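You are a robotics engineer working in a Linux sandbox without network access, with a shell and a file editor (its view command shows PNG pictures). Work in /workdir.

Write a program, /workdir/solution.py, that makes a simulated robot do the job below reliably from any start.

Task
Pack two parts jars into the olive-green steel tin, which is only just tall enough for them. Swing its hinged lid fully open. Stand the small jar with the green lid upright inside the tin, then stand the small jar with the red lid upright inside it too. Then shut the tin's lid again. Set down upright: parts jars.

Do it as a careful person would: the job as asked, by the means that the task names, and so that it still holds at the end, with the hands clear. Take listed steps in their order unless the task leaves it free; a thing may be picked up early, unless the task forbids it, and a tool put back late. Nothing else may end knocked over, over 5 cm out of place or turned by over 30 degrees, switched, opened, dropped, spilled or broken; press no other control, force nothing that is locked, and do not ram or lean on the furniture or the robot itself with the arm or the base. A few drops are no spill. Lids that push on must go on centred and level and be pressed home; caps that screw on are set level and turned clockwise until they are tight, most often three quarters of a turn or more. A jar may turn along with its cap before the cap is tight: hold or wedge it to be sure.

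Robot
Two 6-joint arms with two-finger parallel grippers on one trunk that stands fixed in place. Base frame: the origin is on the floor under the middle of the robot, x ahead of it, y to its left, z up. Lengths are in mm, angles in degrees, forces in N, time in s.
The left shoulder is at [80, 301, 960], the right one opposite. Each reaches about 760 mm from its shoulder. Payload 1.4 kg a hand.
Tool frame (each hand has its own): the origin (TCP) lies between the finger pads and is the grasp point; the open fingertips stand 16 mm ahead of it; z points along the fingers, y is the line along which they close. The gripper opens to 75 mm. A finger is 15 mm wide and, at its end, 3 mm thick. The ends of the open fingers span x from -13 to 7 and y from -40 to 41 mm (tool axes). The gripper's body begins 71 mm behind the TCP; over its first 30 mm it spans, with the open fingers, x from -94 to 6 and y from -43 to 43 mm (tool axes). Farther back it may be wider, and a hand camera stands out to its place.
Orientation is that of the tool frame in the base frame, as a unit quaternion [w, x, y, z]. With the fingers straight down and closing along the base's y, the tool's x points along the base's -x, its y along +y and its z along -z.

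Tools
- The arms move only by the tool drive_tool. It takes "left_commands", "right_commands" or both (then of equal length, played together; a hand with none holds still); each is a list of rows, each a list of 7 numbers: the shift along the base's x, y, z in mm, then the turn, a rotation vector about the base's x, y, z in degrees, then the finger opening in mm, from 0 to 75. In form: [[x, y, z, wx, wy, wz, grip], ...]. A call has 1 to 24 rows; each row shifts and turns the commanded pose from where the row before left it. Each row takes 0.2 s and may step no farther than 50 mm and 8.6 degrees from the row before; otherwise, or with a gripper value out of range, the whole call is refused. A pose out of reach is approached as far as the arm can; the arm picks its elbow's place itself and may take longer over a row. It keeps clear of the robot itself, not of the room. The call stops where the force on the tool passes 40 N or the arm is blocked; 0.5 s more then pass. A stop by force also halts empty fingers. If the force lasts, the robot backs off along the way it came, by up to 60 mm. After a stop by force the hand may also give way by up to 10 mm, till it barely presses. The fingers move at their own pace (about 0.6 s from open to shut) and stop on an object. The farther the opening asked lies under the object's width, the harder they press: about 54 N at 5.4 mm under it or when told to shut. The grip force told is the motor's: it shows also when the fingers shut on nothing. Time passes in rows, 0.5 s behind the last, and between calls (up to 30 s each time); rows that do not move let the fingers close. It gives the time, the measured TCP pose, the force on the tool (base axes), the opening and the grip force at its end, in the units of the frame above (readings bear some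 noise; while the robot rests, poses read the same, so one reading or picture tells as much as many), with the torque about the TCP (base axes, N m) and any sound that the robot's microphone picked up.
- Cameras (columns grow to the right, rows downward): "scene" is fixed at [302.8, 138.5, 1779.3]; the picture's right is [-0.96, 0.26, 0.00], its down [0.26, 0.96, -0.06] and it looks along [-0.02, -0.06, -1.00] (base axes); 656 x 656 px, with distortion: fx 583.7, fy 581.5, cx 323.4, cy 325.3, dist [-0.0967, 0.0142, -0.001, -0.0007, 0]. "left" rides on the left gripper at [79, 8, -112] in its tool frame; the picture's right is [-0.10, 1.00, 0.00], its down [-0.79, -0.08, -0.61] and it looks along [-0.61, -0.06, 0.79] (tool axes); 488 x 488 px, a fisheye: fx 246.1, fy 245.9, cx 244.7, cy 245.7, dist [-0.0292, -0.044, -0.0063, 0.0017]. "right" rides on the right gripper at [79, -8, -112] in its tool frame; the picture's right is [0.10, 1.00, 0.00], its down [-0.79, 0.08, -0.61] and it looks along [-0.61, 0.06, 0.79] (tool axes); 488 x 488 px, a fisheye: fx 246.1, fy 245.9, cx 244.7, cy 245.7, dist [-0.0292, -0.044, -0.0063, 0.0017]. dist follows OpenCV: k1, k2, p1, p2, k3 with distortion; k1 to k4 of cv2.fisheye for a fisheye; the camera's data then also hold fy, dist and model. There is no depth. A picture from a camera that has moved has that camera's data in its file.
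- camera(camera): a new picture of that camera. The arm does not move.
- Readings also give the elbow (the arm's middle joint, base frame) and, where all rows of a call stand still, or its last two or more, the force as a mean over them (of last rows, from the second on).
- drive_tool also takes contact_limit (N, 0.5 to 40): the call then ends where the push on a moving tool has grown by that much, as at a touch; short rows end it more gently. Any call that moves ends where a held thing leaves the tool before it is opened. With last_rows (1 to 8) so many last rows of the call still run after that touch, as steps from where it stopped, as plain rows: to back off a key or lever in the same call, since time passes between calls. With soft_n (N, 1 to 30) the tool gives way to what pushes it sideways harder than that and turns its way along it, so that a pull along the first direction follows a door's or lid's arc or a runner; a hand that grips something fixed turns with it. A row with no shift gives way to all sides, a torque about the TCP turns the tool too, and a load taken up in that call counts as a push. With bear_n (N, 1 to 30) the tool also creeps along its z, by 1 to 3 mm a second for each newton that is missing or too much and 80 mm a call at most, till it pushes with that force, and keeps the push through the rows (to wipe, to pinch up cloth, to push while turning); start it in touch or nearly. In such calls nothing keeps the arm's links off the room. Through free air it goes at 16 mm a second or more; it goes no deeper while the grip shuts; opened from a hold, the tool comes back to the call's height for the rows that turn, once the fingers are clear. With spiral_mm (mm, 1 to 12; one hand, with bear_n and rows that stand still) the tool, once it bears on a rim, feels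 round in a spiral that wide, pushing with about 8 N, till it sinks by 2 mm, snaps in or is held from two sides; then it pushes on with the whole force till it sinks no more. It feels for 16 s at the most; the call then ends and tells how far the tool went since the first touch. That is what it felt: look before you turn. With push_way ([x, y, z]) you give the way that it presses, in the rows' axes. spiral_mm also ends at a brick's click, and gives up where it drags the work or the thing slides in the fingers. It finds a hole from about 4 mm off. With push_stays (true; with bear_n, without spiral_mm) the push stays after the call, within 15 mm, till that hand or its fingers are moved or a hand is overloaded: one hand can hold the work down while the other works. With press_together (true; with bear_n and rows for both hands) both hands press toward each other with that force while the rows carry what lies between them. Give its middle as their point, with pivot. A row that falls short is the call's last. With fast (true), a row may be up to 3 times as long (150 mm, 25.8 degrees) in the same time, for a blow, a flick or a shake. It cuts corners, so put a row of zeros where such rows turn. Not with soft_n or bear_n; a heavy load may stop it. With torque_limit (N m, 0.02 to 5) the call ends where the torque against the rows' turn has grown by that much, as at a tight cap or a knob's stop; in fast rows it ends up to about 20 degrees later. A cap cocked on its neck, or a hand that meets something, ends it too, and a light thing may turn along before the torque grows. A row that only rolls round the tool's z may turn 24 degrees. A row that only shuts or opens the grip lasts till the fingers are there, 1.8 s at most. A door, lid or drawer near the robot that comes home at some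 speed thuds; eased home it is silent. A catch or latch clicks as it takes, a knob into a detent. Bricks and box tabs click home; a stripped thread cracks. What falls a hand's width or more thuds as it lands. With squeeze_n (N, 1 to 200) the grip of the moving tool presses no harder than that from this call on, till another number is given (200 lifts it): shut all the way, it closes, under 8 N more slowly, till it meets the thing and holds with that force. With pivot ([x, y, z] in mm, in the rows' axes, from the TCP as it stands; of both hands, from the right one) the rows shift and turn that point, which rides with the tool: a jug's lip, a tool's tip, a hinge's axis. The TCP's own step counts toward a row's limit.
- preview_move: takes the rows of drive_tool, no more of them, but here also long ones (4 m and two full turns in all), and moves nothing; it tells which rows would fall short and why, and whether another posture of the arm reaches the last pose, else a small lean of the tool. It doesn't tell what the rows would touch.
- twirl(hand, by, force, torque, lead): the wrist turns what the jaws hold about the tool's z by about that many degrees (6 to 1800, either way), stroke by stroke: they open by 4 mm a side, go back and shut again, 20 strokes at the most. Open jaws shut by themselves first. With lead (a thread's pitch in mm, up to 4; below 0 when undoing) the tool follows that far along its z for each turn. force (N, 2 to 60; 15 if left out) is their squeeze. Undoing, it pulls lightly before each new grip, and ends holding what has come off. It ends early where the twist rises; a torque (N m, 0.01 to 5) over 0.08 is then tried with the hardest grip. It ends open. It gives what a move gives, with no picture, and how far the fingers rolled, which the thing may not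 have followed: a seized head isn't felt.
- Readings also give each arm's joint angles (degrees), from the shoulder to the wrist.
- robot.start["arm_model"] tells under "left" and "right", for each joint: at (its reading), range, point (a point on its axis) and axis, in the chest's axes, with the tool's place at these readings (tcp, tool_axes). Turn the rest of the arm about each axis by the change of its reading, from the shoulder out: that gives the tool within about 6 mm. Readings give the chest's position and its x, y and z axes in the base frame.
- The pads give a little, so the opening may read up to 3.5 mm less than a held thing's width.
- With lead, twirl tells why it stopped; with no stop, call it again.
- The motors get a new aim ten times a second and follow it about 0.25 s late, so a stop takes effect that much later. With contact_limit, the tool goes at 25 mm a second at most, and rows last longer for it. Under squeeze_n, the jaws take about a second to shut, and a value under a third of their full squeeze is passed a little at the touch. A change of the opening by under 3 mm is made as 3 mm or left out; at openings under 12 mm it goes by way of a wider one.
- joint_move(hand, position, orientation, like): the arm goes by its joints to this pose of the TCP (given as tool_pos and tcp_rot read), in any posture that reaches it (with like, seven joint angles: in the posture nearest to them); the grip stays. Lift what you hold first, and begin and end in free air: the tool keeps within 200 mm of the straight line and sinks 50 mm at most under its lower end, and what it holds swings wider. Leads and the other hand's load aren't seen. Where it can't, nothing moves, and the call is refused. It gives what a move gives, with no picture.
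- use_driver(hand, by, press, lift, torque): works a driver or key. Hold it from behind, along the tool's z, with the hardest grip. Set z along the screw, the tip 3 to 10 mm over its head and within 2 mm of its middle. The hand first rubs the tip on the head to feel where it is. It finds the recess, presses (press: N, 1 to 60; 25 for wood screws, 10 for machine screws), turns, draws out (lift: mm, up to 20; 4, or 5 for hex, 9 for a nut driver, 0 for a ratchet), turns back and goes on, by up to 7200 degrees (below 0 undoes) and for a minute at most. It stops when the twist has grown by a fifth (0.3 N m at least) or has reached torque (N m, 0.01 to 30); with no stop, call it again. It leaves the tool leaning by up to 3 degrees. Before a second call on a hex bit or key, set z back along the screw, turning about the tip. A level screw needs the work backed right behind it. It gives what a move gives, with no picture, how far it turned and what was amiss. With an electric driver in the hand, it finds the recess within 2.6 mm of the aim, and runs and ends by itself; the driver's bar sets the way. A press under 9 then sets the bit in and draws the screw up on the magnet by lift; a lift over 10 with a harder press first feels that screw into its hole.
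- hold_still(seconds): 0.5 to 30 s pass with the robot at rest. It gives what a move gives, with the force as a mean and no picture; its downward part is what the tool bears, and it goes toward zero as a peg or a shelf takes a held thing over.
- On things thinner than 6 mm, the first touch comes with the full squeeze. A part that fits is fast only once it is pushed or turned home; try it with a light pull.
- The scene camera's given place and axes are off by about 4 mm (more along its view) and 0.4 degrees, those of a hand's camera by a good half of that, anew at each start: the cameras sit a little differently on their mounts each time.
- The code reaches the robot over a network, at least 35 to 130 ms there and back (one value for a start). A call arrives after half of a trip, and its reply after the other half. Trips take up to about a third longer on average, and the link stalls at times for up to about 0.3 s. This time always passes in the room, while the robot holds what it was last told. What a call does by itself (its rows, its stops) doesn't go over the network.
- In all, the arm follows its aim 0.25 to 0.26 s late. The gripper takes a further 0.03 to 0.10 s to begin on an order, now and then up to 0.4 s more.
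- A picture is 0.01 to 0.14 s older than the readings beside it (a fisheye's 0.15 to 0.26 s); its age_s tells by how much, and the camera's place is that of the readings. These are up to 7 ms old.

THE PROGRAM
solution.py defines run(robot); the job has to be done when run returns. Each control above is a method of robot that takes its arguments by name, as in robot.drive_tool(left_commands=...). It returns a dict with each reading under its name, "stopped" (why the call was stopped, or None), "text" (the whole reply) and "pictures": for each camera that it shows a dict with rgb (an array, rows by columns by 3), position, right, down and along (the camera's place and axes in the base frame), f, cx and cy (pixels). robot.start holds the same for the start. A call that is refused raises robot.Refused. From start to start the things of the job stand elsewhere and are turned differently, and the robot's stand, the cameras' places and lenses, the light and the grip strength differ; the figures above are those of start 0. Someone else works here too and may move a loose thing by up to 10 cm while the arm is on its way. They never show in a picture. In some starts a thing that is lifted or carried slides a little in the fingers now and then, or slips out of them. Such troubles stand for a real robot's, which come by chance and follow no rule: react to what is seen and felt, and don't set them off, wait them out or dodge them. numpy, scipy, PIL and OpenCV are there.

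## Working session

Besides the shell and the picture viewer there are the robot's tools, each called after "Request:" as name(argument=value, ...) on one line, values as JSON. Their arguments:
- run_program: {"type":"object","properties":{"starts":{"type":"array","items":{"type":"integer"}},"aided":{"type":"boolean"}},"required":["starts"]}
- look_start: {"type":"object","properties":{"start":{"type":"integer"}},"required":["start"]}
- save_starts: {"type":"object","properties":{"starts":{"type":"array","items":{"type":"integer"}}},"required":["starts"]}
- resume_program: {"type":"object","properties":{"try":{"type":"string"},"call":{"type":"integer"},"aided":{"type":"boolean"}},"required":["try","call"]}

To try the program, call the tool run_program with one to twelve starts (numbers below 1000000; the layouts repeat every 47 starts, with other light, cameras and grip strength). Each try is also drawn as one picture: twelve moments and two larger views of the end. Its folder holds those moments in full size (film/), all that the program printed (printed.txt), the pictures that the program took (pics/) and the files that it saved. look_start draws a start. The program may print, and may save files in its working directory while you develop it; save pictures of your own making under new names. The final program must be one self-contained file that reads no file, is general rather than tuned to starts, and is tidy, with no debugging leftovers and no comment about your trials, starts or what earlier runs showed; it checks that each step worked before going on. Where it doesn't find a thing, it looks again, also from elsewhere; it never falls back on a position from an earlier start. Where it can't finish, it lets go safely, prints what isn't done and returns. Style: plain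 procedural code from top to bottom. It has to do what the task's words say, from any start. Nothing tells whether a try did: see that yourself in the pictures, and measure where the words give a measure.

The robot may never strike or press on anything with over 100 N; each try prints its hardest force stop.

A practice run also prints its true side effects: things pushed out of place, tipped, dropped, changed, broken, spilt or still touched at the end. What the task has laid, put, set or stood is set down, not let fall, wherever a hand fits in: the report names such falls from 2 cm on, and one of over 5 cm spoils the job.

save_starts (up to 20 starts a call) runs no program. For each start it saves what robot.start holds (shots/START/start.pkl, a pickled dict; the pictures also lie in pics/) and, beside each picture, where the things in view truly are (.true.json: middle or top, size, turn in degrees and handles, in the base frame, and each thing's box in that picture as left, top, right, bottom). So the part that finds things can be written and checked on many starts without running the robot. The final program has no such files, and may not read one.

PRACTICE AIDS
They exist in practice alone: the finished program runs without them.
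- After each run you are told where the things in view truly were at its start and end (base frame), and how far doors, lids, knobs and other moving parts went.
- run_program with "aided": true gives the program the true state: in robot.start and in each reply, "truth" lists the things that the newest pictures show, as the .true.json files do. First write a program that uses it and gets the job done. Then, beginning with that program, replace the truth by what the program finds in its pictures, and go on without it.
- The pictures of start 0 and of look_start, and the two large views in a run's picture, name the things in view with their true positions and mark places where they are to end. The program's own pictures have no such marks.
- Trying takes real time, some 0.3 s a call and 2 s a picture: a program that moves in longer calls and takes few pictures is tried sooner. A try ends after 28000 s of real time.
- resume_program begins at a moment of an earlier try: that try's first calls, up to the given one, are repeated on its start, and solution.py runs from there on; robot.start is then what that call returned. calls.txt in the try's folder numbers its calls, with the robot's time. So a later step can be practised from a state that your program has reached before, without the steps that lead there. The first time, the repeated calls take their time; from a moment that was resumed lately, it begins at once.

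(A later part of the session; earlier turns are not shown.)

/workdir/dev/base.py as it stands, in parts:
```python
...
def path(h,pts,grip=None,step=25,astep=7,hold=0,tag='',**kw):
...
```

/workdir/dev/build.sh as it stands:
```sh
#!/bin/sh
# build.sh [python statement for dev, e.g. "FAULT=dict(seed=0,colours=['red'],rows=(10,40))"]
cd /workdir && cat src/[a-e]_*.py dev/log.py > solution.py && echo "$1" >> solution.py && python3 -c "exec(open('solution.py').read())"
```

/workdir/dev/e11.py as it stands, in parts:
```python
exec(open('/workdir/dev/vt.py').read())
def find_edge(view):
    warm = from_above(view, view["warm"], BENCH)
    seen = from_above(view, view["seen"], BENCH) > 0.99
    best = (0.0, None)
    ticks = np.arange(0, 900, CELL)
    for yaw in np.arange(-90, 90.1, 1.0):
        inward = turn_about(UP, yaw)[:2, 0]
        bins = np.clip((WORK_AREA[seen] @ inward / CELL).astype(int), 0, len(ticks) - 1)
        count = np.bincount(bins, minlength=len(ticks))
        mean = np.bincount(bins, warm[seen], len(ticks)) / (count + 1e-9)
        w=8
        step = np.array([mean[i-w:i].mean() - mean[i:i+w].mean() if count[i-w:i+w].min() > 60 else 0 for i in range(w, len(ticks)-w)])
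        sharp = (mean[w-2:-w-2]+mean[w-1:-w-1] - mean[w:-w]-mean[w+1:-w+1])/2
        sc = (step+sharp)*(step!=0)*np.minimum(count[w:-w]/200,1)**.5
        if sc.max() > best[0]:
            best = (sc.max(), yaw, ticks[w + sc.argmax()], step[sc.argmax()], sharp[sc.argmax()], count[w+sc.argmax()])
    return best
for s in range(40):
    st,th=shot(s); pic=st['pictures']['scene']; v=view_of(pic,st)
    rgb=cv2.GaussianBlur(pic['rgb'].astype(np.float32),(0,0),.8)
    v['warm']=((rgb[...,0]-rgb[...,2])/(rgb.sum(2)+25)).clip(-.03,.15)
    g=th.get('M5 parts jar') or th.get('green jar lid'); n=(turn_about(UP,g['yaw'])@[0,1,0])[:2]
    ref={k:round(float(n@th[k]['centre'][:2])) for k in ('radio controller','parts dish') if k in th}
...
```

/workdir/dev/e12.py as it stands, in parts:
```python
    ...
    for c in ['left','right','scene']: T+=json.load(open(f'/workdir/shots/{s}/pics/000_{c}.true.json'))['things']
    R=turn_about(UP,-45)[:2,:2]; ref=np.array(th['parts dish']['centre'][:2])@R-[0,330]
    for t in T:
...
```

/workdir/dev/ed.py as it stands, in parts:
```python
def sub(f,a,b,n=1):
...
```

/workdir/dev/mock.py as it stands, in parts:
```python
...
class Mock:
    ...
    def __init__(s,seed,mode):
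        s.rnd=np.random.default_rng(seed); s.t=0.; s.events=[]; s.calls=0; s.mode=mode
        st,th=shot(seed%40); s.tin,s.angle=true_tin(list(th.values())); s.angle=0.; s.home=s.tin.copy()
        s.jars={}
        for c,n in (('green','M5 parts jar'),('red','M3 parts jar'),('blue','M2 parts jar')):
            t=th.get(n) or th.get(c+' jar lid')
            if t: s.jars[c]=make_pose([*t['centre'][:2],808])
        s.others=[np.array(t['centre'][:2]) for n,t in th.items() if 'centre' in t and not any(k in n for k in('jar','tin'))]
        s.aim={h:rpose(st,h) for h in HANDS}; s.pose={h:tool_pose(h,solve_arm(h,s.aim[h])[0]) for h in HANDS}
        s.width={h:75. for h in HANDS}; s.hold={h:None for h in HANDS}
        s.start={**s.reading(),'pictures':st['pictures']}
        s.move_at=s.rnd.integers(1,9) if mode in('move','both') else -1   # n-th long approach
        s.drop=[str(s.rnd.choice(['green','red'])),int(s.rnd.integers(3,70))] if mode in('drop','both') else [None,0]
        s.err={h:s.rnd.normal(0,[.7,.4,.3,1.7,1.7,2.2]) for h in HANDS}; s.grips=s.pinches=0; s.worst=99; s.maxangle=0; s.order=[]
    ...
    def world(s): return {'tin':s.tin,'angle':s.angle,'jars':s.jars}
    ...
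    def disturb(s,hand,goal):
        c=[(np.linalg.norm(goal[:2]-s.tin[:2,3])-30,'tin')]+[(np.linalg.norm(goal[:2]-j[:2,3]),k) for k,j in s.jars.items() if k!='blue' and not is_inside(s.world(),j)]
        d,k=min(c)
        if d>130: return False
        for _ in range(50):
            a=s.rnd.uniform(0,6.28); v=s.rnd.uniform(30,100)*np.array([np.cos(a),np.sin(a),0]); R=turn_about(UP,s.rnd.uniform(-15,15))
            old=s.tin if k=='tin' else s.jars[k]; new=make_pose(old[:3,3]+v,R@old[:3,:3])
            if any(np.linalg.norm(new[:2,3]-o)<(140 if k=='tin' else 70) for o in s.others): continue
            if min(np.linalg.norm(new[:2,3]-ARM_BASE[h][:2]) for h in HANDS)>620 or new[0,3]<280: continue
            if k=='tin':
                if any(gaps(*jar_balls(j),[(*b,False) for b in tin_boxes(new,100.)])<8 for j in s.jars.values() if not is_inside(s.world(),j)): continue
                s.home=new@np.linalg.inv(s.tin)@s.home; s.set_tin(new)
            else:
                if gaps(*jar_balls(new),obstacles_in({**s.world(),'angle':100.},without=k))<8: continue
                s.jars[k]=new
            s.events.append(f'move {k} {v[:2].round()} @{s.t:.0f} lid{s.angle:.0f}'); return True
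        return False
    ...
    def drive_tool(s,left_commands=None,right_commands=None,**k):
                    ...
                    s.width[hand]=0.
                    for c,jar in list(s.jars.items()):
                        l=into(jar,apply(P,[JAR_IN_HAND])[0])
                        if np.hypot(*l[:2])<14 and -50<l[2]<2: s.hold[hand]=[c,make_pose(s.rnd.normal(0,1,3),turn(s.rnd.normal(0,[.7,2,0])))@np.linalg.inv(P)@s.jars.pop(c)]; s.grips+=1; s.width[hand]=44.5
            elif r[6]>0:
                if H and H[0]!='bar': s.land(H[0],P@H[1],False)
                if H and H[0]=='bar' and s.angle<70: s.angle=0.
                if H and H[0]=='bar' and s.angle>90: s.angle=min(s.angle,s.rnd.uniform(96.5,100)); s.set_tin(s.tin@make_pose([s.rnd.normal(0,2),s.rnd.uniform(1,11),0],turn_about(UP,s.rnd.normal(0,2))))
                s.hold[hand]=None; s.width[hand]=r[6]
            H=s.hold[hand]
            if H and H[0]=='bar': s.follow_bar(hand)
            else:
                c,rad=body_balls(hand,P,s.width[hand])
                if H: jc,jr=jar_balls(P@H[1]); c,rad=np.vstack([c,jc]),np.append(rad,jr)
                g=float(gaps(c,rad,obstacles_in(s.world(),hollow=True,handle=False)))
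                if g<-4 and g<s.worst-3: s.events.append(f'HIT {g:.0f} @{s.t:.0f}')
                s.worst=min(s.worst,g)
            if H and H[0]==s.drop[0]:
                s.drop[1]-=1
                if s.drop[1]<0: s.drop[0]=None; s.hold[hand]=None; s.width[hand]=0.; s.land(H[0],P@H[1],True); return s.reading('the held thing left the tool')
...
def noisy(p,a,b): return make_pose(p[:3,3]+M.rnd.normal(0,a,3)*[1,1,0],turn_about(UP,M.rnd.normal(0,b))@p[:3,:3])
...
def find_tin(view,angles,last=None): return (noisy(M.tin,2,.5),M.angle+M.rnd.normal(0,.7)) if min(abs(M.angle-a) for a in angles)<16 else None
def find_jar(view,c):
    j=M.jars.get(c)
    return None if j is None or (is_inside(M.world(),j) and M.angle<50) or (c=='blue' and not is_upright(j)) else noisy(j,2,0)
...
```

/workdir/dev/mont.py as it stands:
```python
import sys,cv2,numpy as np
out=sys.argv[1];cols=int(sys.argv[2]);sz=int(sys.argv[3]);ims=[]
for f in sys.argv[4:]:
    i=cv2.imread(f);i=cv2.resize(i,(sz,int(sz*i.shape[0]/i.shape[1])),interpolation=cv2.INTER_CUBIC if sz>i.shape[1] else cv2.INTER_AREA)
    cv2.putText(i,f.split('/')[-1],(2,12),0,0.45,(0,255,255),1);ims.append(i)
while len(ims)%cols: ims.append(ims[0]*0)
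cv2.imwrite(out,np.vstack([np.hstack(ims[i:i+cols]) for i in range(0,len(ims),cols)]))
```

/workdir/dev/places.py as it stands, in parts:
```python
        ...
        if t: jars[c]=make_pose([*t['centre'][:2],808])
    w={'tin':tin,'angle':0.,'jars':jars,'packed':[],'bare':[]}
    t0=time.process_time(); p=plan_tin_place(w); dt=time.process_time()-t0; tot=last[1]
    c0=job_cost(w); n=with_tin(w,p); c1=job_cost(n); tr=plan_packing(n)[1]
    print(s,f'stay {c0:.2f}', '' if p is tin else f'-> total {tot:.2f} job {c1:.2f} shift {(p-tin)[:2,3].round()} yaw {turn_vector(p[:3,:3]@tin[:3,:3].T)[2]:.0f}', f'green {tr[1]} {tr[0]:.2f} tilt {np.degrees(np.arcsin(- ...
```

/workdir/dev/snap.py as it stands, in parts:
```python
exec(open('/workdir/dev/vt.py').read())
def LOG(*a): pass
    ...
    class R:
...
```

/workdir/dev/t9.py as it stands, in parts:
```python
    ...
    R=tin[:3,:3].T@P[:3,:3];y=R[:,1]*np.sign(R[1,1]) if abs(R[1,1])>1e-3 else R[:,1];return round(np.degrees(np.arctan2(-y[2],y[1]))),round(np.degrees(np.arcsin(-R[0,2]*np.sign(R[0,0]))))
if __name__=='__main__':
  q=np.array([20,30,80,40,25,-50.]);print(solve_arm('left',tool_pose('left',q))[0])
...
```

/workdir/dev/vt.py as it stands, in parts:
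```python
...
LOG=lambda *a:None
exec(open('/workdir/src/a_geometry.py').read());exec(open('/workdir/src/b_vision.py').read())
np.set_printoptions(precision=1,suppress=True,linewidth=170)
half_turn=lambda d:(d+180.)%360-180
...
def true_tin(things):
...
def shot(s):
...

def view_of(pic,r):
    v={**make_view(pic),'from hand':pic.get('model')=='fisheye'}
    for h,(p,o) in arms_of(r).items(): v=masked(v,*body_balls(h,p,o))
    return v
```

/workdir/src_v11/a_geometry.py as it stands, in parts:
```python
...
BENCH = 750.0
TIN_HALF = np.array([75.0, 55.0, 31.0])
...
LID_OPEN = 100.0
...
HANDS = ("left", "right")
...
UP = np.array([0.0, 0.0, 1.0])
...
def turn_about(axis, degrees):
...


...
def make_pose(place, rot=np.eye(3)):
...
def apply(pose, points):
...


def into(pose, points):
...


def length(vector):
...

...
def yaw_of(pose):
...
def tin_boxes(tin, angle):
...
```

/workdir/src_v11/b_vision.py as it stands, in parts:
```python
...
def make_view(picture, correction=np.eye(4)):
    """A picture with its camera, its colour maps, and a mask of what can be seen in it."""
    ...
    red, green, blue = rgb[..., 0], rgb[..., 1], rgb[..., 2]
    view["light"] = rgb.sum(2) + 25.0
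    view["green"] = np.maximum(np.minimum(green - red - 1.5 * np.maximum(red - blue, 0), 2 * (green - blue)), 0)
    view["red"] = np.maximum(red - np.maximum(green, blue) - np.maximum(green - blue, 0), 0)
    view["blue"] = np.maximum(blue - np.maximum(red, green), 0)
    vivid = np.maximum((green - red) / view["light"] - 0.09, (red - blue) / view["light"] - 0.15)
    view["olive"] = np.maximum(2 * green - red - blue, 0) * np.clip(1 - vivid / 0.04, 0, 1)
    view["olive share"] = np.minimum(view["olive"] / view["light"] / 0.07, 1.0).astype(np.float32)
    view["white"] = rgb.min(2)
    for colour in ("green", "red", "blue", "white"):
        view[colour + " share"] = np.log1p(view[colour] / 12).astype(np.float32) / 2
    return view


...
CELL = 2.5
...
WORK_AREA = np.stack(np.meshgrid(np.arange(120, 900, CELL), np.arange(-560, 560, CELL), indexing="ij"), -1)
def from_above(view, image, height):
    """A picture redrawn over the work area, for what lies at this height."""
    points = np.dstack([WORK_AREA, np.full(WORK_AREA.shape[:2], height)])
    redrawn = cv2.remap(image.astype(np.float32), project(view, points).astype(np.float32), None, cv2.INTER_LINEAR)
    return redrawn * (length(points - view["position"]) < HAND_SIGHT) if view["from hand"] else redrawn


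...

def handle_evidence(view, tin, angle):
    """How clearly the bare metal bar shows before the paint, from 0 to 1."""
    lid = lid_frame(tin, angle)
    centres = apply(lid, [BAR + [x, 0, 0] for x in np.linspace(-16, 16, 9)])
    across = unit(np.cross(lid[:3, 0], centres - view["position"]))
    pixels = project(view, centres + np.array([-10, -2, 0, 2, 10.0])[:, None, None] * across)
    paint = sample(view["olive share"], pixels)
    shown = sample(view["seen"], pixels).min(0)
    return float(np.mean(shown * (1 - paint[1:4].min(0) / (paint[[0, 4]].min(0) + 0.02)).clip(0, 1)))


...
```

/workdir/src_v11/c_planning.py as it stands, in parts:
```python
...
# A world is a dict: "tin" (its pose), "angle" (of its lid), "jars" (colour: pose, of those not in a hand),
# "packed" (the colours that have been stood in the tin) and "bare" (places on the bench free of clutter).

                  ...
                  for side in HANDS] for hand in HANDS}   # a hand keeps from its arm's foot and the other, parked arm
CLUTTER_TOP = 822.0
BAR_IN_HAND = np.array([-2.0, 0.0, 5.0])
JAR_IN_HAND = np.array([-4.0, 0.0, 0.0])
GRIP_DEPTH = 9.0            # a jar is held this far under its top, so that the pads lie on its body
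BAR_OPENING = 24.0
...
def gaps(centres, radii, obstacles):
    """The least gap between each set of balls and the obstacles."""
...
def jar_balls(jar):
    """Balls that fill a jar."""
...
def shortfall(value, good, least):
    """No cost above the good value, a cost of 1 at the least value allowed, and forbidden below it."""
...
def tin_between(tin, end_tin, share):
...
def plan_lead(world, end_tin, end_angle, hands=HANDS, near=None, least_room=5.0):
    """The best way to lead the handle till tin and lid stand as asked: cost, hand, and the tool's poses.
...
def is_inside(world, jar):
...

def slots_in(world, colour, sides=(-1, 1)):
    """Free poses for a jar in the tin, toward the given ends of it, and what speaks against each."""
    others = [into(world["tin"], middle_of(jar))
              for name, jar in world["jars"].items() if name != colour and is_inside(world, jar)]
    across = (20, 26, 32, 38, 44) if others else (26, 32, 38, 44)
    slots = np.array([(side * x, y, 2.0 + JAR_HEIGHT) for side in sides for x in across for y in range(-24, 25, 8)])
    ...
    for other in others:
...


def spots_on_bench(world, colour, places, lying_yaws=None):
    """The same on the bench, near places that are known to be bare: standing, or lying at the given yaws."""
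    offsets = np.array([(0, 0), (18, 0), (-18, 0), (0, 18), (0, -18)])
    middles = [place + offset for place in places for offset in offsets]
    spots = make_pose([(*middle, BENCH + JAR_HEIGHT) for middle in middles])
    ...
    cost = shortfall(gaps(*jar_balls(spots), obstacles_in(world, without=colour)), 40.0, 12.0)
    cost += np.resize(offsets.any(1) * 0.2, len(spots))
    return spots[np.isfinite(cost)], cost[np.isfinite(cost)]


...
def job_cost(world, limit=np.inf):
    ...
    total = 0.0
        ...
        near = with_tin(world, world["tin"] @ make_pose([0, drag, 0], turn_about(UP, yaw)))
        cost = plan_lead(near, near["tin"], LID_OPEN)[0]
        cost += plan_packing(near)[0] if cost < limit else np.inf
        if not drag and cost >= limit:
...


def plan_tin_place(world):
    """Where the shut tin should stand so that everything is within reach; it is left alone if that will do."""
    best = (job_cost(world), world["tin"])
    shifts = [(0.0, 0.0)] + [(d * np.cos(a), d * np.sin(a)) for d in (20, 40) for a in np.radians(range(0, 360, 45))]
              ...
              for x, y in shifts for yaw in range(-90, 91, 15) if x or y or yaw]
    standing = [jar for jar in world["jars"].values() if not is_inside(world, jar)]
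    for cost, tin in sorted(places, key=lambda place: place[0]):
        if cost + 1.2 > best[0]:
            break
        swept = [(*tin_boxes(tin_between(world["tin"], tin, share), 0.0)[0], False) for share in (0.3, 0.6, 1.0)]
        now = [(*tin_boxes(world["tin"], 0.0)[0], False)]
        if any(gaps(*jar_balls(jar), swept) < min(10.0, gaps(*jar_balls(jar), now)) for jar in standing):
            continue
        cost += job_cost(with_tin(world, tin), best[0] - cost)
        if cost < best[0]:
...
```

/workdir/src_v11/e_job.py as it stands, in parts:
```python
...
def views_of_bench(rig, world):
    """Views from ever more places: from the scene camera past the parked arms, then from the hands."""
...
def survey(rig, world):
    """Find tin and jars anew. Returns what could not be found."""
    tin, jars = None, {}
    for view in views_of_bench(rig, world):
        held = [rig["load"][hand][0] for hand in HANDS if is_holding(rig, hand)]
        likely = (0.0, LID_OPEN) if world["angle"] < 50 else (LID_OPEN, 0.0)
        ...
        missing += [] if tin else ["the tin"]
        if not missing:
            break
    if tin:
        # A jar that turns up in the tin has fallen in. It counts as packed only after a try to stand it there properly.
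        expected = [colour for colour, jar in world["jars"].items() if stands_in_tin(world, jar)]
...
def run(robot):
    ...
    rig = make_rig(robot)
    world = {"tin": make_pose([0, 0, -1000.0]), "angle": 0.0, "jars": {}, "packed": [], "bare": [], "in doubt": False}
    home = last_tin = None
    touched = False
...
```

```bash
cd /workdir && cat dev/ed.py && python3 - <<'EOF'
exec(open('/workdir/dev/ed.py').read())
sub(B,'''    view["white"] = rgb.min(2)
''','''    view["white"] = rgb.min(2)
    view["warmth"] = np.clip((red - blue) / view["light"], -0.03, 0.15)
''')
sub(B,'''def handle_evidence(view, tin, angle):''','''def find_edge(view):
    """The bench's front edge, where the orange rim and the brown floor give way to the grey mat, or None.

    It is a pose on the edge, whose x points into the bench.
    """
    seen = from_above(view, view["seen"], BENCH) > 0.99
    places, warmth = WORK_AREA[seen], from_above(view, view["warmth"], BENCH)[seen]
    step = np.array([1, 1, 1, 1, 1, 1, 5, 5, -5, -5, -1, -1, -1, -1, -1, -1]) / 8
    best = (0.06, None)
    for rot in turn_about(UP, np.arange(-90, 91)):
        strips = (places @ rot[:2, 0] / CELL).clip(0).astype(int)
        count, total = (np.bincount(strips, weights, len(step)) for weights in (None, warmth))
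        fewest = np.lib.stride_tricks.sliding_window_view(count, len(step)).min(1)
        scores = np.correlate(total / np.maximum(count, 1), step) * (fewest > 60) * np.minimum(fewest / 200, 1) ** 0.5
        if scores.max() > best[0]:
            best = (scores.max(), make_pose(rot @ [(scores.argmax() + len(step) / 2) * CELL, 0, BENCH], rot))
    LOG('edge', best[0], best[1] is not None and (yaw_of(best[1]), length(best[1][:2, 3])))
    return best[1]


def handle_evidence(view, tin, angle):''')
EOF
cat dev/snap.py; cat > dev/e13.py <<'EOF'
exec(open('/workdir/dev/vt.py').read().replace("open('/workdir/src/b_vision.py').read()","open('/workdir/src/b_vision.py').read().replace('best = (0.06, None)','best = (0.0, None)')"))
import os,re
def LOG(*a):
    global last; last=a
TRUE={}
for s in range(40):
    st,th=shot(s); g=th.get('M5 parts jar') or th.get('green jar lid'); n=(turn_about(UP,g['yaw'])@[0,1,0])[:2]
    d=n@th['parts dish']['centre'][:2]-330 if g['yaw']==-45 else g['centre'][0]-105
    TRUE[s]=(n,d,true_tin(list(th.values()))[0][:3,3])
def err(s,e):
    n,d,t=TRUE[s]; return into(e,t)[0]-(n@t[:2]-d), half_turn(yaw_of(e)-np.degrees(np.arctan2(n[1],n[0])))
if __name__=='__main__':
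  done=set();R=[]
  for d in sorted(glob.glob('/workdir/runs/*_start*')):
    s=int(re.search(r'start(\d+)',d)[1])
    if s in done or s%47>=40: continue
    fs=sorted(glob.glob(d+'/pics/*scene.json'))
    if len(fs)<3: continue
    done.add(s); p=json.load(open(fs[1])); p['rgb']=cv2.imread(fs[1][:-4]+'png')[...,::-1]
    v={**make_view(p),'from hand':False}; e=find_edge(v); a,b=err(s%47,e); R.append((last[1],a,b,s,s%47,os.path.basename(d)))
  R.sort()
  for r in R:
    if r in R[:12] or abs(r[1])>9 or abs(r[2])>1: print('score %.3f err %.0f yaw %.0f start %d layout %d %s'%r)
  print(len(R),np.array([r[1] for r in R]).std())
EOF
python3 dev/e13.py
```

```text
def sub(f,a,b,n=1):
    s=open('/workdir/src/'+f).read() if '/' not in f else open(f).read()
    assert s.count(a)>=1,(f,a)
    assert n==0 or s.count(a)==1,('several',f,a)
    open('/workdir/src/'+f if '/' not in f else f,'w').write(s.replace(a,b))
A,B,C,D,E='a_geometry.py','b_vision.py','c_planning.py','d_motion.py','e_job.py'
exec(open('/workdir/dev/vt.py').read())
def LOG(*a): pass
DEV_FIND=False
for _n in ('c_planning','d_motion'): exec(open(f'/workdir/src/{_n}.py').read())
def snap(run,n):
    d=pickle.load(open(f'/workdir/runs/{run}/snap{n:03d}.pkl','rb'))
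    for h in HANDS: JOINT_ERROR[h]=d['err'][h]
    class R:
        Refused=KeyError
        def drive_tool(self,**k): return d["r"]
        def camera(self,camera): return {'pictures':{camera:d['pic']}}
    rig={"robot":R(),"reading":d["r"],"opening":{h:0 for h in HANDS},"trim":{},"aim":{}}
    return look(rig,d['cam']),d,rig
def things(d):
    t=d['truth'];t=t.get('things',t) if isinstance(t,dict) else t
    return t
def save(name,ims,h=None):
    h=h or max(i.shape[0] for i in ims)
    cv2.imwrite(name,np.hstack([cv2.resize(i,(int(i.shape[1]*h/i.shape[0]),h),interpolation=cv2.INTER_AREA) for i in ims])[...,::-1])
score 0.051 err -330 yaw 90 start 68314 layout 23 028_start68314
score 0.075 err -2 yaw -1 start 876489 layout 33 041_start876489
score 0.089 err 5 yaw -0 start 64 layout 17 011_start64
score 0.090 err 2 yaw -0 start 209540 layout 14 023_start209540
score 0.091 err -5 yaw -0 start 170329 layout 1 021_start170329
score 0.091 err 8 yaw -0 start 591080 layout 8 033_start591080
score 0.091 err 8 yaw -0 start 501586 layout 2 048_start501586
score 0.092 err -0 yaw -0 start 12 layout 12 010_start12
score 0.092 err 2 yaw -0 start 14 layout 14 010_start14
score 0.094 err 3 yaw -0 start 25 layout 25 012_start25
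score 0.095 err 5 yaw -0 start 70785 layout 3 023_start70785
score 0.096 err 2 yaw -0 start 813776 layout 18 034_start813776
score 0.097 err 10 yaw -0 start 278932 layout 34 048_start278932
score 0.100 err 13 yaw -0 start 636511 layout 37 046_start636511
score 0.101 err 1 yaw -1 start 11 layout 11 010_start11
score 0.112 err 12 yaw -0 start 437371 layout 36 046_start437371
score 0.114 err -13 yaw -0 start 30950 layout 24 028_start30950
score 0.123 err 10 yaw -0 start 36 layout 36 012_start36
score 0.134 err 0 yaw -1 start 677176 layout 0 033_start677176
score 0.166 err 12 yaw -0 start 539572 layout 12 047_start539572
score 0.167 err 10 yaw -0 start 851698 layout 11 023_start851698
score 0.171 err 10 yaw -0 start 35 layout 35 012_start35
score 0.173 err 10 yaw -0 start 923039 layout 6 032_start923039
110 31.8497994437312
```

```bash
cd /workdir && ls runs/028_start68314/pics | head -12; python3 dev/mont.py pics/a.png 3 520 $(ls runs/028_start68314/pics/*scene.png | sed -n 2p) shots/23/pics/000_left.png shots/23/pics/000_right.png
cat > dev/e14.py <<'EOF'
__name__='x'
exec(open('/workdir/dev/e13.py').read())
for s in range(40):
    st,th=shot(s); o=[]
    for c in HANDS:
        v=view_of(st['pictures'][c],st); e=find_edge(v); o.append('%s %.3f err %4.0f %3.0f'%(c,last[1],*err(s,e)) if e is not None else c+' none')
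    print(s,*o)
EOF
python3 dev/e14.py
```

```text
000_left.json
000_left.png
000_right.json
000_right.png
000_scene.json
000_scene.png
004_scene.json
004_scene.png
008_right.json
008_right.png
014_right.json
014_right.png
0 left 0.143 err   -6   1 right 0.234 err    1   2
1 left 0.153 err  -16  -1 right 0.223 err    4  -1
2 left 0.243 err   -6  -2 right 0.249 err  -22   2
3 left 0.132 err    6  -2 right 0.228 err    9   1
4 left 0.162 err   21  -1 right 0.212 err   -2  -3
5 left 0.131 err   -3  -0 right 0.202 err   -8   1
6 left 0.147 err    3   3 right 0.216 err   -6  -5
7 left 0.150 err   16  -4 right 0.209 err    0  -0
8 left 0.167 err   -9   2 right 0.209 err   19  -1
9 left 0.153 err   31  -3 right 0.168 err   14  -2
10 left 0.135 err   10   2 right 0.229 err    7  -2
11 left 0.119 err   -9   2 right 0.236 err    4   3
12 left 0.170 err  -13   1 right 0.230 err   12  -0
13 left 0.155 err    9  -1 right 0.209 err   -4  -2
14 left 0.108 err   -2   1 right 0.217 err  -32   1
15 left 0.087 err  -16   5 right 0.235 err   -2   3
16 left 0.123 err    6  -4 right 0.206 err  -12   1
17 left 0.154 err    7   1 right 0.143 err  -12  -2
18 left 0.135 err   -3  -1 right 0.189 err    5  -2
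19 left 0.165 err    5  -1 right 0.236 err  -24  -3
20 left 0.176 err   -3   4 right 0.236 err   -6   2
21 left 0.138 err   10  -0 right 0.241 err   -0  -1
22 left 0.153 err   12  -1 right 0.251 err   14   1
23 left 0.052 err -795  90 right 0.057 err -408 -18
24 left 0.134 err    2   1 right 0.211 err  -36   2
25 left 0.232 err  -29   2 right 0.234 err  -21  -6
26 left 0.156 err   -1   2 right 0.213 err   -3  -1
27 left 0.171 err    2  -1 right 0.270 err   21   1
28 left 0.142 err    9  -2 right 0.210 err  -18  -1
29 left 0.064 err    7   2 right 0.221 err  -19   3
30 left 0.154 err   11  -1 right 0.194 err   13   1
31 left 0.133 err   15  -0 right 0.258 err   13  -2
32 left 0.153 err   12  -2 right 0.179 err  -21  -3
33 left 0.152 err   -7   3 right 0.190 err    2   5
34 left 0.160 err    4   1 right 0.228 err    2   1
35 left 0.185 err   -6   1 right 0.265 err   -5  -2
36 left 0.141 err   12   1 right 0.192 err    7   1
37 left 0.158 err    6   4 right 0.236 err  -25  -0
38 left 0.155 err  -10   2 right 0.210 err  -20  -1
39 left 0.176 err    8  -1 right 0.240 err  -30   3
```

View /workdir/pics/a.png

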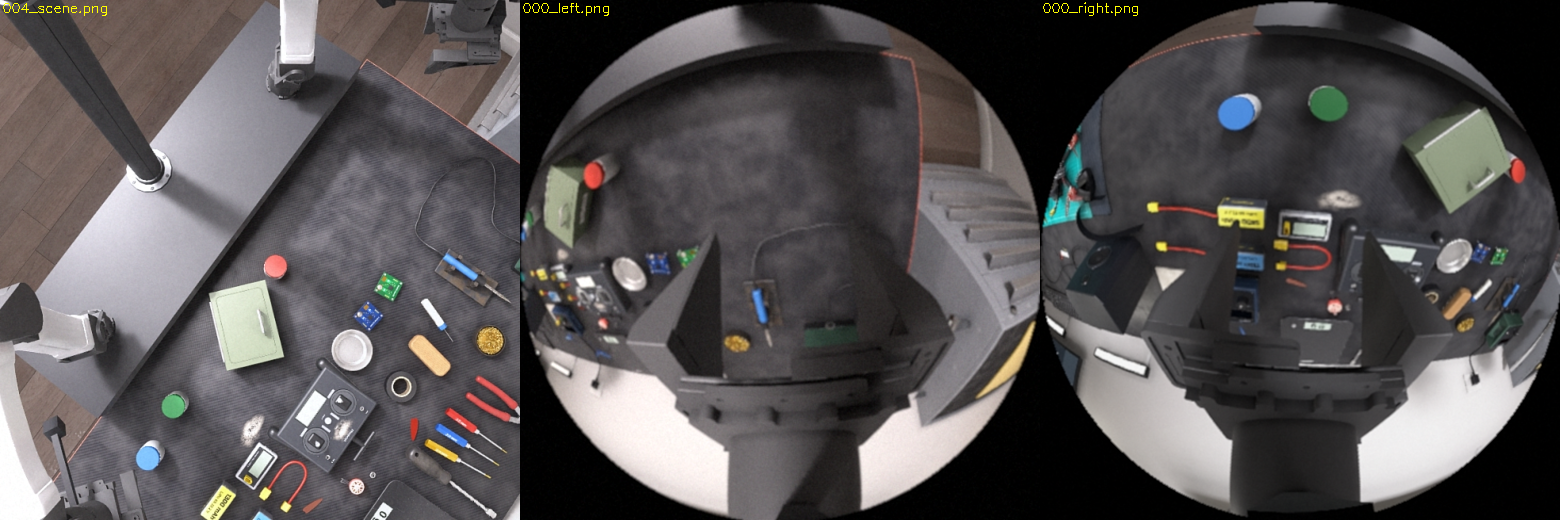

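```bash
cd /workdir && python3 - <<'EOF'
exec(open('/workdir/dev/ed.py').read())
sub(B,'''    best = (0.06, None)
    for rot in''','''    best = (0.1 if view["from hand"] else 0.06, None)
    for rot in''')
sub(C,'''# "packed" (the colours that have been stood in the tin) and "bare" (places on the bench free of clutter).''',
'''# "packed" (the colours that have been stood in the tin), "bare" (places on the bench free of clutter)
# and "edge" (the bench's front edge).''')
sub(C,'''CLUTTER_TOP = 822.0
''','''CLUTTER_TOP = 822.0
FREE_STRIP = 270.0          # the clutter stands farther than this from the bench's front edge
OPEN_WEIGHT = np.array([0.0, 22.0, 0.0])   # over this point lies the weight of the open tin
''')
sub(C,'''def slots_in(world''','''def from_edge(world, points):
    return into(world["edge"], points)[..., 0]


def slots_in(world''')
sub(C,'''    offsets = np.array([(0, 0), (18, 0), (-18, 0), (0, 18), (0, -18)])
''','''    offsets = np.array([(0, 0), (18, 0), (-18, 0), (0, 18), (0, -18)]) @ world["edge"][:2, :2].T
''')
sub(C,'''    cost += np.resize(offsets.any(1) * 0.2, len(spots))
''','''    cost += np.resize(offsets.any(1) * 0.2, len(spots))
    cost += shortfall(from_edge(world, spots[:, :3, 3]), 70.0, 40.0)
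''')
sub(C,'''        cost = plan_lead(near, near["tin"], LID_OPEN)[0]
''','''        cost = min(shortfall(from_edge(world, apply(near["tin"], [0 * UP, OPEN_WEIGHT])).min(), 65.0, 32.0), 5.0)
        cost += plan_lead(near, near["tin"], LID_OPEN)[0]
''')
sub(C,'''def plan_tin_place(world):
    """Where the shut tin should stand so that everything is within reach; it is left alone if that will do."""
''','''def may_slide(world, tin):
    """Whether the tin can be slid to this pose without nearing the bench's edge, the clutter or a jar."""
    corners = TIN_HALF * [(1, 1, 0), (1, -1, 0), (-1, 1, 0), (-1, -1, 0)]
    now, then = (from_edge(world, apply(pose, corners)) for pose in (world["tin"], tin))
    if then.mean() < min(now.mean() - 2.0, 85.0) or then.max() > max(now.max() + 2.0, FREE_STRIP):
        return False
    swept = [(*tin_boxes(tin_between(world["tin"], tin, share), 0.0)[0], False) for share in (0.0, 0.3, 0.6, 1.0)]
    jars = [jar_balls(jar) for jar in world["jars"].values() if not is_inside(world, jar)]
    return all(gaps(*jar, swept[1:]) >= min(10.0, gaps(*jar, swept[:1])) for jar in jars)


def plan_tin_place(world):
    """Where the shut tin should stand to be safe and within reach; it is left alone if that will do."""
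''')
sub(C,'''    standing = [jar for jar in world["jars"].values() if not is_inside(world, jar)]
''','')
sub(C,'''        swept = [(*tin_boxes(tin_between(world["tin"], tin, share), 0.0)[0], False) for share in (0.3, 0.6, 1.0)]
        now = [(*tin_boxes(world["tin"], 0.0)[0], False)]
        if any(gaps(*jar_balls(jar), swept) < min(10.0, gaps(*jar_balls(jar), now)) for jar in standing):
            continue
''','''        if not may_slide(world, tin):
            continue
''')
sub(E,'''    """Find tin and jars anew. Returns what could not be found."""
    tin, jars = None, {}
    for view in views_of_bench(rig, world):
''','''    """Find tin and jars anew, and the bench's edge once. Returns what could not be found."""
    tin, jars, edge = None, {}, world["edge"]
    for count, view in enumerate(views_of_bench(rig, world)):
        edge = find_edge(view) if edge is None else edge
''')
sub(E,'''        if not missing:
            break
    if tin:
''','''        if not missing and (edge is not None or count >= 3):
            break
    if tin and world["edge"] is None:
        # An edge that does not show may lie under the robot. To be safe it is taken to run right before the tin.
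        found = edge is not None and into(edge, tin[0][:3, 3])[0] > 25.0
        world["edge"] = edge if found else make_pose(tin[0][:3, 3] - [85.0, 0, 0])
    if tin:
''')
sub(E,'''    world = {"tin": make_pose([0, 0, -1000.0]), "angle": 0.0, "jars": {}, "packed": [], "bare": [], "in doubt": False}
''','''    world = {"tin": make_pose([0, 0, -1000.0]), "angle": 0.0, "jars": {}, "packed": [], "bare": [], "edge": None,
             "in doubt": False}
''')
sub('/workdir/dev/vt.py','''def view_of(''','''def true_edge(th):
    g=th.get('M5 parts jar') or th.get('green jar lid'); R=turn_about(UP,g['yaw']+90)
    d=R[:2,0]@th['parts dish']['centre'][:2]-330 if g['yaw']==-45 else g['centre'][0]-105
    return make_pose(R@[d,0,750],R)
def view_of(''')
sub('/workdir/dev/places.py',"'bare':[]}","'bare':[],'edge':true_edge(th)}")
sub('/workdir/dev/places.py',"print(s,f'stay","print(s,f'gap {from_edge(w,tin[:3,3]):.0f}->{from_edge(w,p[:3,3]):.0f} stay")
sub('/workdir/dev/mock.py',"        s.others=","        s.edge=true_edge(th); s.hidden=seed%40==23\n        s.others=")
sub('/workdir/dev/mock.py',"def find_jar(view,c):","def find_edge(view): return None if M.hidden else noisy(M.edge,4,.3)\ndef find_jar(view,c):")
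sub('/workdir/dev/mock.py',"or new[0,3]<280: continue","or new[0,3]<280 or into(s.edge,new[:3,3])[0]<(50 if k=='tin' else 30): continue")
sub('/workdir/dev/mock.py',"            s.hold[hand]=None; s.width[hand]=r[6]\n","            s.hold[hand]=None; s.width[hand]=r[6]\n                g=into(s.edge,apply(s.tin,[OPEN_WEIGHT*(s.angle>50)])[0])[0]\n                if H and H[0]=='bar' and g<30: s.events.append(f'EDGE {g:.0f} @{s.t:.0f}')\n")
EOF
grep -n "def spots_on_bench" -A14 src/c_planning.py
(python3 dev/places.py 0 20 > /tmp/p1.txt 2>&1 &); python3 dev/places.py 20 40 > /tmp/p2.txt 2>&1; sleep 20; cat /tmp/p1.txt /tmp/p2.txt
```

```text
274:def spots_on_bench(world, colour, places, lying_yaws=None):
275-    """The same on the bench, near places that are known to be bare: standing, or lying at the given yaws."""
276-    offsets = np.array([(0, 0), (18, 0), (-18, 0), (0, 18), (0, -18)]) @ world["edge"][:2, :2].T
277-    middles = [place + offset for place in places for offset in offsets]
278-    spots = make_pose([(*middle, BENCH + JAR_HEIGHT) for middle in middles])
279-    if lying_yaws is not None:
280-        spots = np.array([lying_jar(middle, yaw) for yaw in lying_yaws for middle in middles])
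281-    cost = shortfall(gaps(*jar_balls(spots), obstacles_in(world, without=colour)), 40.0, 12.0)
282-    cost += np.resize(offsets.any(1) * 0.2, len(spots))
283-    cost += shortfall(from_edge(world, spots[:, :3, 3]), 70.0, 40.0)
284-    return spots[np.isfinite(cost)], cost[np.isfinite(cost)]
285-
286-
287-def plan_transfer(world, colour, slots, slot_costs, least_room=5.0):
288-    """The best way to stand a jar at one of the slots: cost, hand, the grip, the slot, and the grip there."""
0 gap 145->145 stay 1.95  green right 0.94 tilt 45 cpu 2.5
1 gap 185->171 stay inf -> total 3.43 job 1.67 shift [-20.   0.] yaw 30 green right 0.88 tilt 45 cpu 34.7
2 gap 69->69 stay 9.48 -> total 5.44 job 1.67 shift [ 0. 20.] yaw -75 green right 0.66 tilt 45 cpu 56.8
3 gap 94->94 stay 1.30  green right 0.54 tilt 35 cpu 3.0
4 gap 190->190 stay 1.64  green right 0.64 tilt 40 cpu 2.6
5 gap 112->112 stay inf -> total 3.08 job 1.66 shift [-14.  14.] yaw 15 green right 0.47 tilt 25 cpu 33.4
6 gap 150->178 stay 9.32 -> total 2.88 job 1.17 shift [40.  0.] yaw 0 green right 0.32 tilt 20 cpu 52.4
7 gap 157->142 stay inf -> total 3.79 job 2.12 shift [-20.   0.] yaw -30 green right 0.65 tilt 40 cpu 30.9
8 gap 171->171 stay 1.17  green right 0.85 tilt 20 cpu 3.0
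9 gap 164->164 stay 0.91  green right 0.46 tilt 30 cpu 2.3
10 gap 107->107 stay 2.59  green right 1.68 tilt 55 cpu 6.0
11 gap 64->64 stay 1.41  green right 0.53 tilt 30 cpu 2.6
12 gap 72->72 stay 1.62  green right 0.93 tilt 50 cpu 1.6
13 gap 150->150 stay 0.96  green right 0.46 tilt 30 cpu 2.4
14 gap 64->64 stay 1.07  green right 0.54 tilt 35 cpu 2.6
15 gap 61->61 stay 1.47  green left 0.38 tilt 25 cpu 3.5
16 gap 104->132 stay 7.51 -> total 3.66 job 1.61 shift [ 0. 40.] yaw -30 green right 0.55 tilt 30 cpu 73.0
17 gap 146->146 stay 1.47  green right 0.29 tilt 15 cpu 4.4
18 gap 60->60 stay 1.44  green right 0.66 tilt 40 cpu 2.2
20 gap 111->111 stay 1.65  green right 0.76 tilt 45 cpu 2.4
21 gap 111->111 stay 4.80 -> total 2.66 job 1.33 shift [-14.  14.] yaw 0 green right 0.76 tilt 45 cpu 27.4
22 gap 177->177 stay 1.42  green right 0.41 tilt 25 cpu 1.7
23 gap 126->126 stay 1.59  green right 0.29 tilt 15 cpu 4.3
24 gap 65->65 stay 0.91  green right 0.46 tilt 30 cpu 2.2
25 gap 82->82 stay 9.42 -> total 4.71 job 2.17 shift [  0. -20.] yaw -45 green right 1.07 tilt 50 cpu 35.5
26 gap 55->75 stay 4.65 -> total 2.59 job 1.24 shift [14. 14.] yaw 0 green right 0.29 tilt 15 cpu 16.5
27 gap 164->164 stay 7.06 -> total 3.18 job 1.25 shift [-28.  28.] yaw 0 green right 0.66 tilt 45 cpu 25.9
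28 gap 133->133 stay 5.09 -> total 2.93 job 1.40 shift [-14.  14.] yaw -15 green right 1.09 tilt 50 cpu 24.6
29 gap 197->197 stay 2.02  green left 1.54 tilt 55 cpu 2.4
30 gap 58->73 stay 2.95 -> total 2.35 job 0.99 shift [20.  0.] yaw 0 green right 0.29 tilt 15 cpu 12.4
31 gap 90->90 stay 1.78  green right 0.71 tilt 45 cpu 1.6
32 gap 108->94 stay 3.00 -> total 2.60 job 1.18 shift [  0. -20.] yaw -15 green right 0.29 tilt 15 cpu 37.1
33 gap 115->115 stay 0.80  green right 0.29 tilt 15 cpu 3.2
34 gap 170->155 stay inf -> total 4.02 job 1.93 shift [-20.   0.] yaw -45 green right 0.46 tilt 30 cpu 60.1
35 gap 107->107 stay inf -> total 2.75 job 0.93 shift [-28.  28.] yaw 0 green right 0.66 tilt 40 cpu 15.2
36 gap 181->181 stay 2.29  green left 0.29 tilt 15 cpu 3.6
37 gap 63->63 stay 2.19  green right 1.33 tilt 50 cpu 1.2
38 gap 155->155 stay 0.85  green right 0.41 tilt 25 cpu 2.0
39 gap 177->177 stay 1.44  green right 0.54 tilt 35 cpu 2.2
```

```bash
cd /workdir; tail -2 /tmp/p1.txt; (python3 dev/mock.py '[2,25,26,30,23,11]' - none > /tmp/m1.txt 2>&1 &) ; python3 dev/mock.py '[66,70,63,58,54,55,52,77]' - both 2>&1 | cut -c1-250; sleep 5; cat /tmp/m1.txt; dev/build.sh
```

```text
18 gap 60->60 stay 1.44  green right 0.66 tilt 40 cpu 2.2
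19 gap 95->95 stay 0.85  green right 0.34 tilt 20 cpu 3.1
66 26 ok  t235 cpu27 p3 g3 HIT -5 @61; drop red h136 out up @135; move tin [-28.  21.] @165 lid98; HIT -10 @165  
70 30 ok  t236 cpu24 p3 g3 drop green h136 out up @97; move tin [29. 13.] @118 lid98  
63 23 ok  t188 cpu11 p2 g2 move red [31.  4.] @107 lid98  
58 18 ok  t186 cpu9 p2 g3 drop green h82 in up @63; move red [-28.  21.] @112 lid99  
54 14 ok  t237 cpu15 p2 g4 move tin [ 46. -54.] @62 lid97; HIT -10 @64; HIT -13 @64; drop green h134 out up @64  
55 15 ok  t178 cpu11 p2 g3 drop red h82 in up @101  
52 12 ok  t223 cpu12 p2 g4 drop red h164 out lying @101  
77 37 ok  t251 cpu34 p4 g3 move tin [85. 19.] @9 lid0; drop red h72 in up @147  
2 2 ok  t219 cpu60 p4 g2   
```

```bash
cd /workdir && sleep 100; cat /tmp/m1.txt; python3 dev/mock.py '[66]' - both v 2>&1 | cut -c1-170 | head -50
```

```text
2 2 ok  t219 cpu60 p4 g2   
25 25 ok  t220 cpu73 p4 g2   
26 26 ok  t220 cpu42 p4 g2   
30 30 ok  t170 cpu11 p2 g2 HIT -6 @39  
23 23 ok  t187 cpu12 p2 g2   
11 11 ok  t157 cpu11 p2 g2   
    10.9 look scene
    10.9 survey [] (array([403.2, -30.3]), np.float64(133.58111605833525), 0.274910797096394) {'green': array([ 532. , -188.9,  808. ]), 'red': array([287.9,  49.9, 808. 
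    10.9 tin place 2.5
    15.8 look left
    15.8 locate_tin True [-0.2 -4.9] 0.0
    15.8 calibrate left [-0.  -0.4 -0.7 -1.8  0.7  2.6]
    17.7 look left
    17.7 locate_tin True [ 1.6 -3.7] 0.0
    21.8 pinch True 5.8 [1.  0.8 0.2]
    26.3 led True 5.8 [-0.5 -0.3 -0.6]
    29.5 look left
    29.5 locate_tin True [ 0.4 -4.1] 0.0
    34.4 look scene
    34.4 survey [] (array([418.4, -20.5]), np.float64(133.29829207379203), 0.14656708679594235) {'green': array([ 533.2, -193.1,  808. ]), 'red': array([290.9,  53. , 808
    34.4 tin place 1.2
    41.0 look right
    41.0 locate_tin True [-2.5 -0.1] 0.0
    41.0 calibrate right [ 0.2  0.1  0.  -0.1  1.2 -1. ]
    42.7 look right
    42.7 locate_tin True [-2.7  1.5] 0.0
    46.8 pinch True 5.8 [-0.6  1.   0.2]
    57.4 look right
    57.4 locate_tin True [-1.2  0.8] 90.0
    61.1 led True 5.8 [0.6 0.6 1.9]
    65.9 look right
    65.9 locate_tin True [-8.6 -7.1] 98.4
    71.0 look scene
    71.0 survey [] (array([407.1, -28. ]), np.float64(133.24128967207787), 98.86382911786188) {'green': array([ 530.3, -188.1,  808. ]), 'red': array([289.3,  50.3, 808. 
    71.0 NOTE transfer green right 0.3 stand_in_tin 15.0
    76.3 look right
    76.3 locate_jar True
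    78.9 look right
    78.9 locate_jar True
    86.3 grip True 44.5 0.0 [0.1 0.5 0.3]
    91.5 look right
    91.5 locate_jar True
    91.5 locate_tin True [1.  0.1] 98.4
    91.5 calibrate right [ 0.3  0.1  0.  -0.1  1.4 -1.3]
    91.5 release 0.2
    98.3 lowered True 44.5 [ 0.4  0.6 -4. ] [0, 0, 0]
    101.8 look right
    101.8 locate_jar True
    101.8 clings [ -1.    0.4 -16.4]
    104.1 look right
    104.1 locate_jar True
    112.1 look scene
    112.1 survey [] (array([410.6, -28.3]), np.float64(134.04499491341363), 99.0812090730072) {'green': array([387.6,   4.5, 810. ]), 'red': array([293.1,  51. , 808. ]),
    112.1 NOTE transfer red right 0.1 stand_in_tin 15.0
    121.9 look right
    121.9 locate_jar True
```

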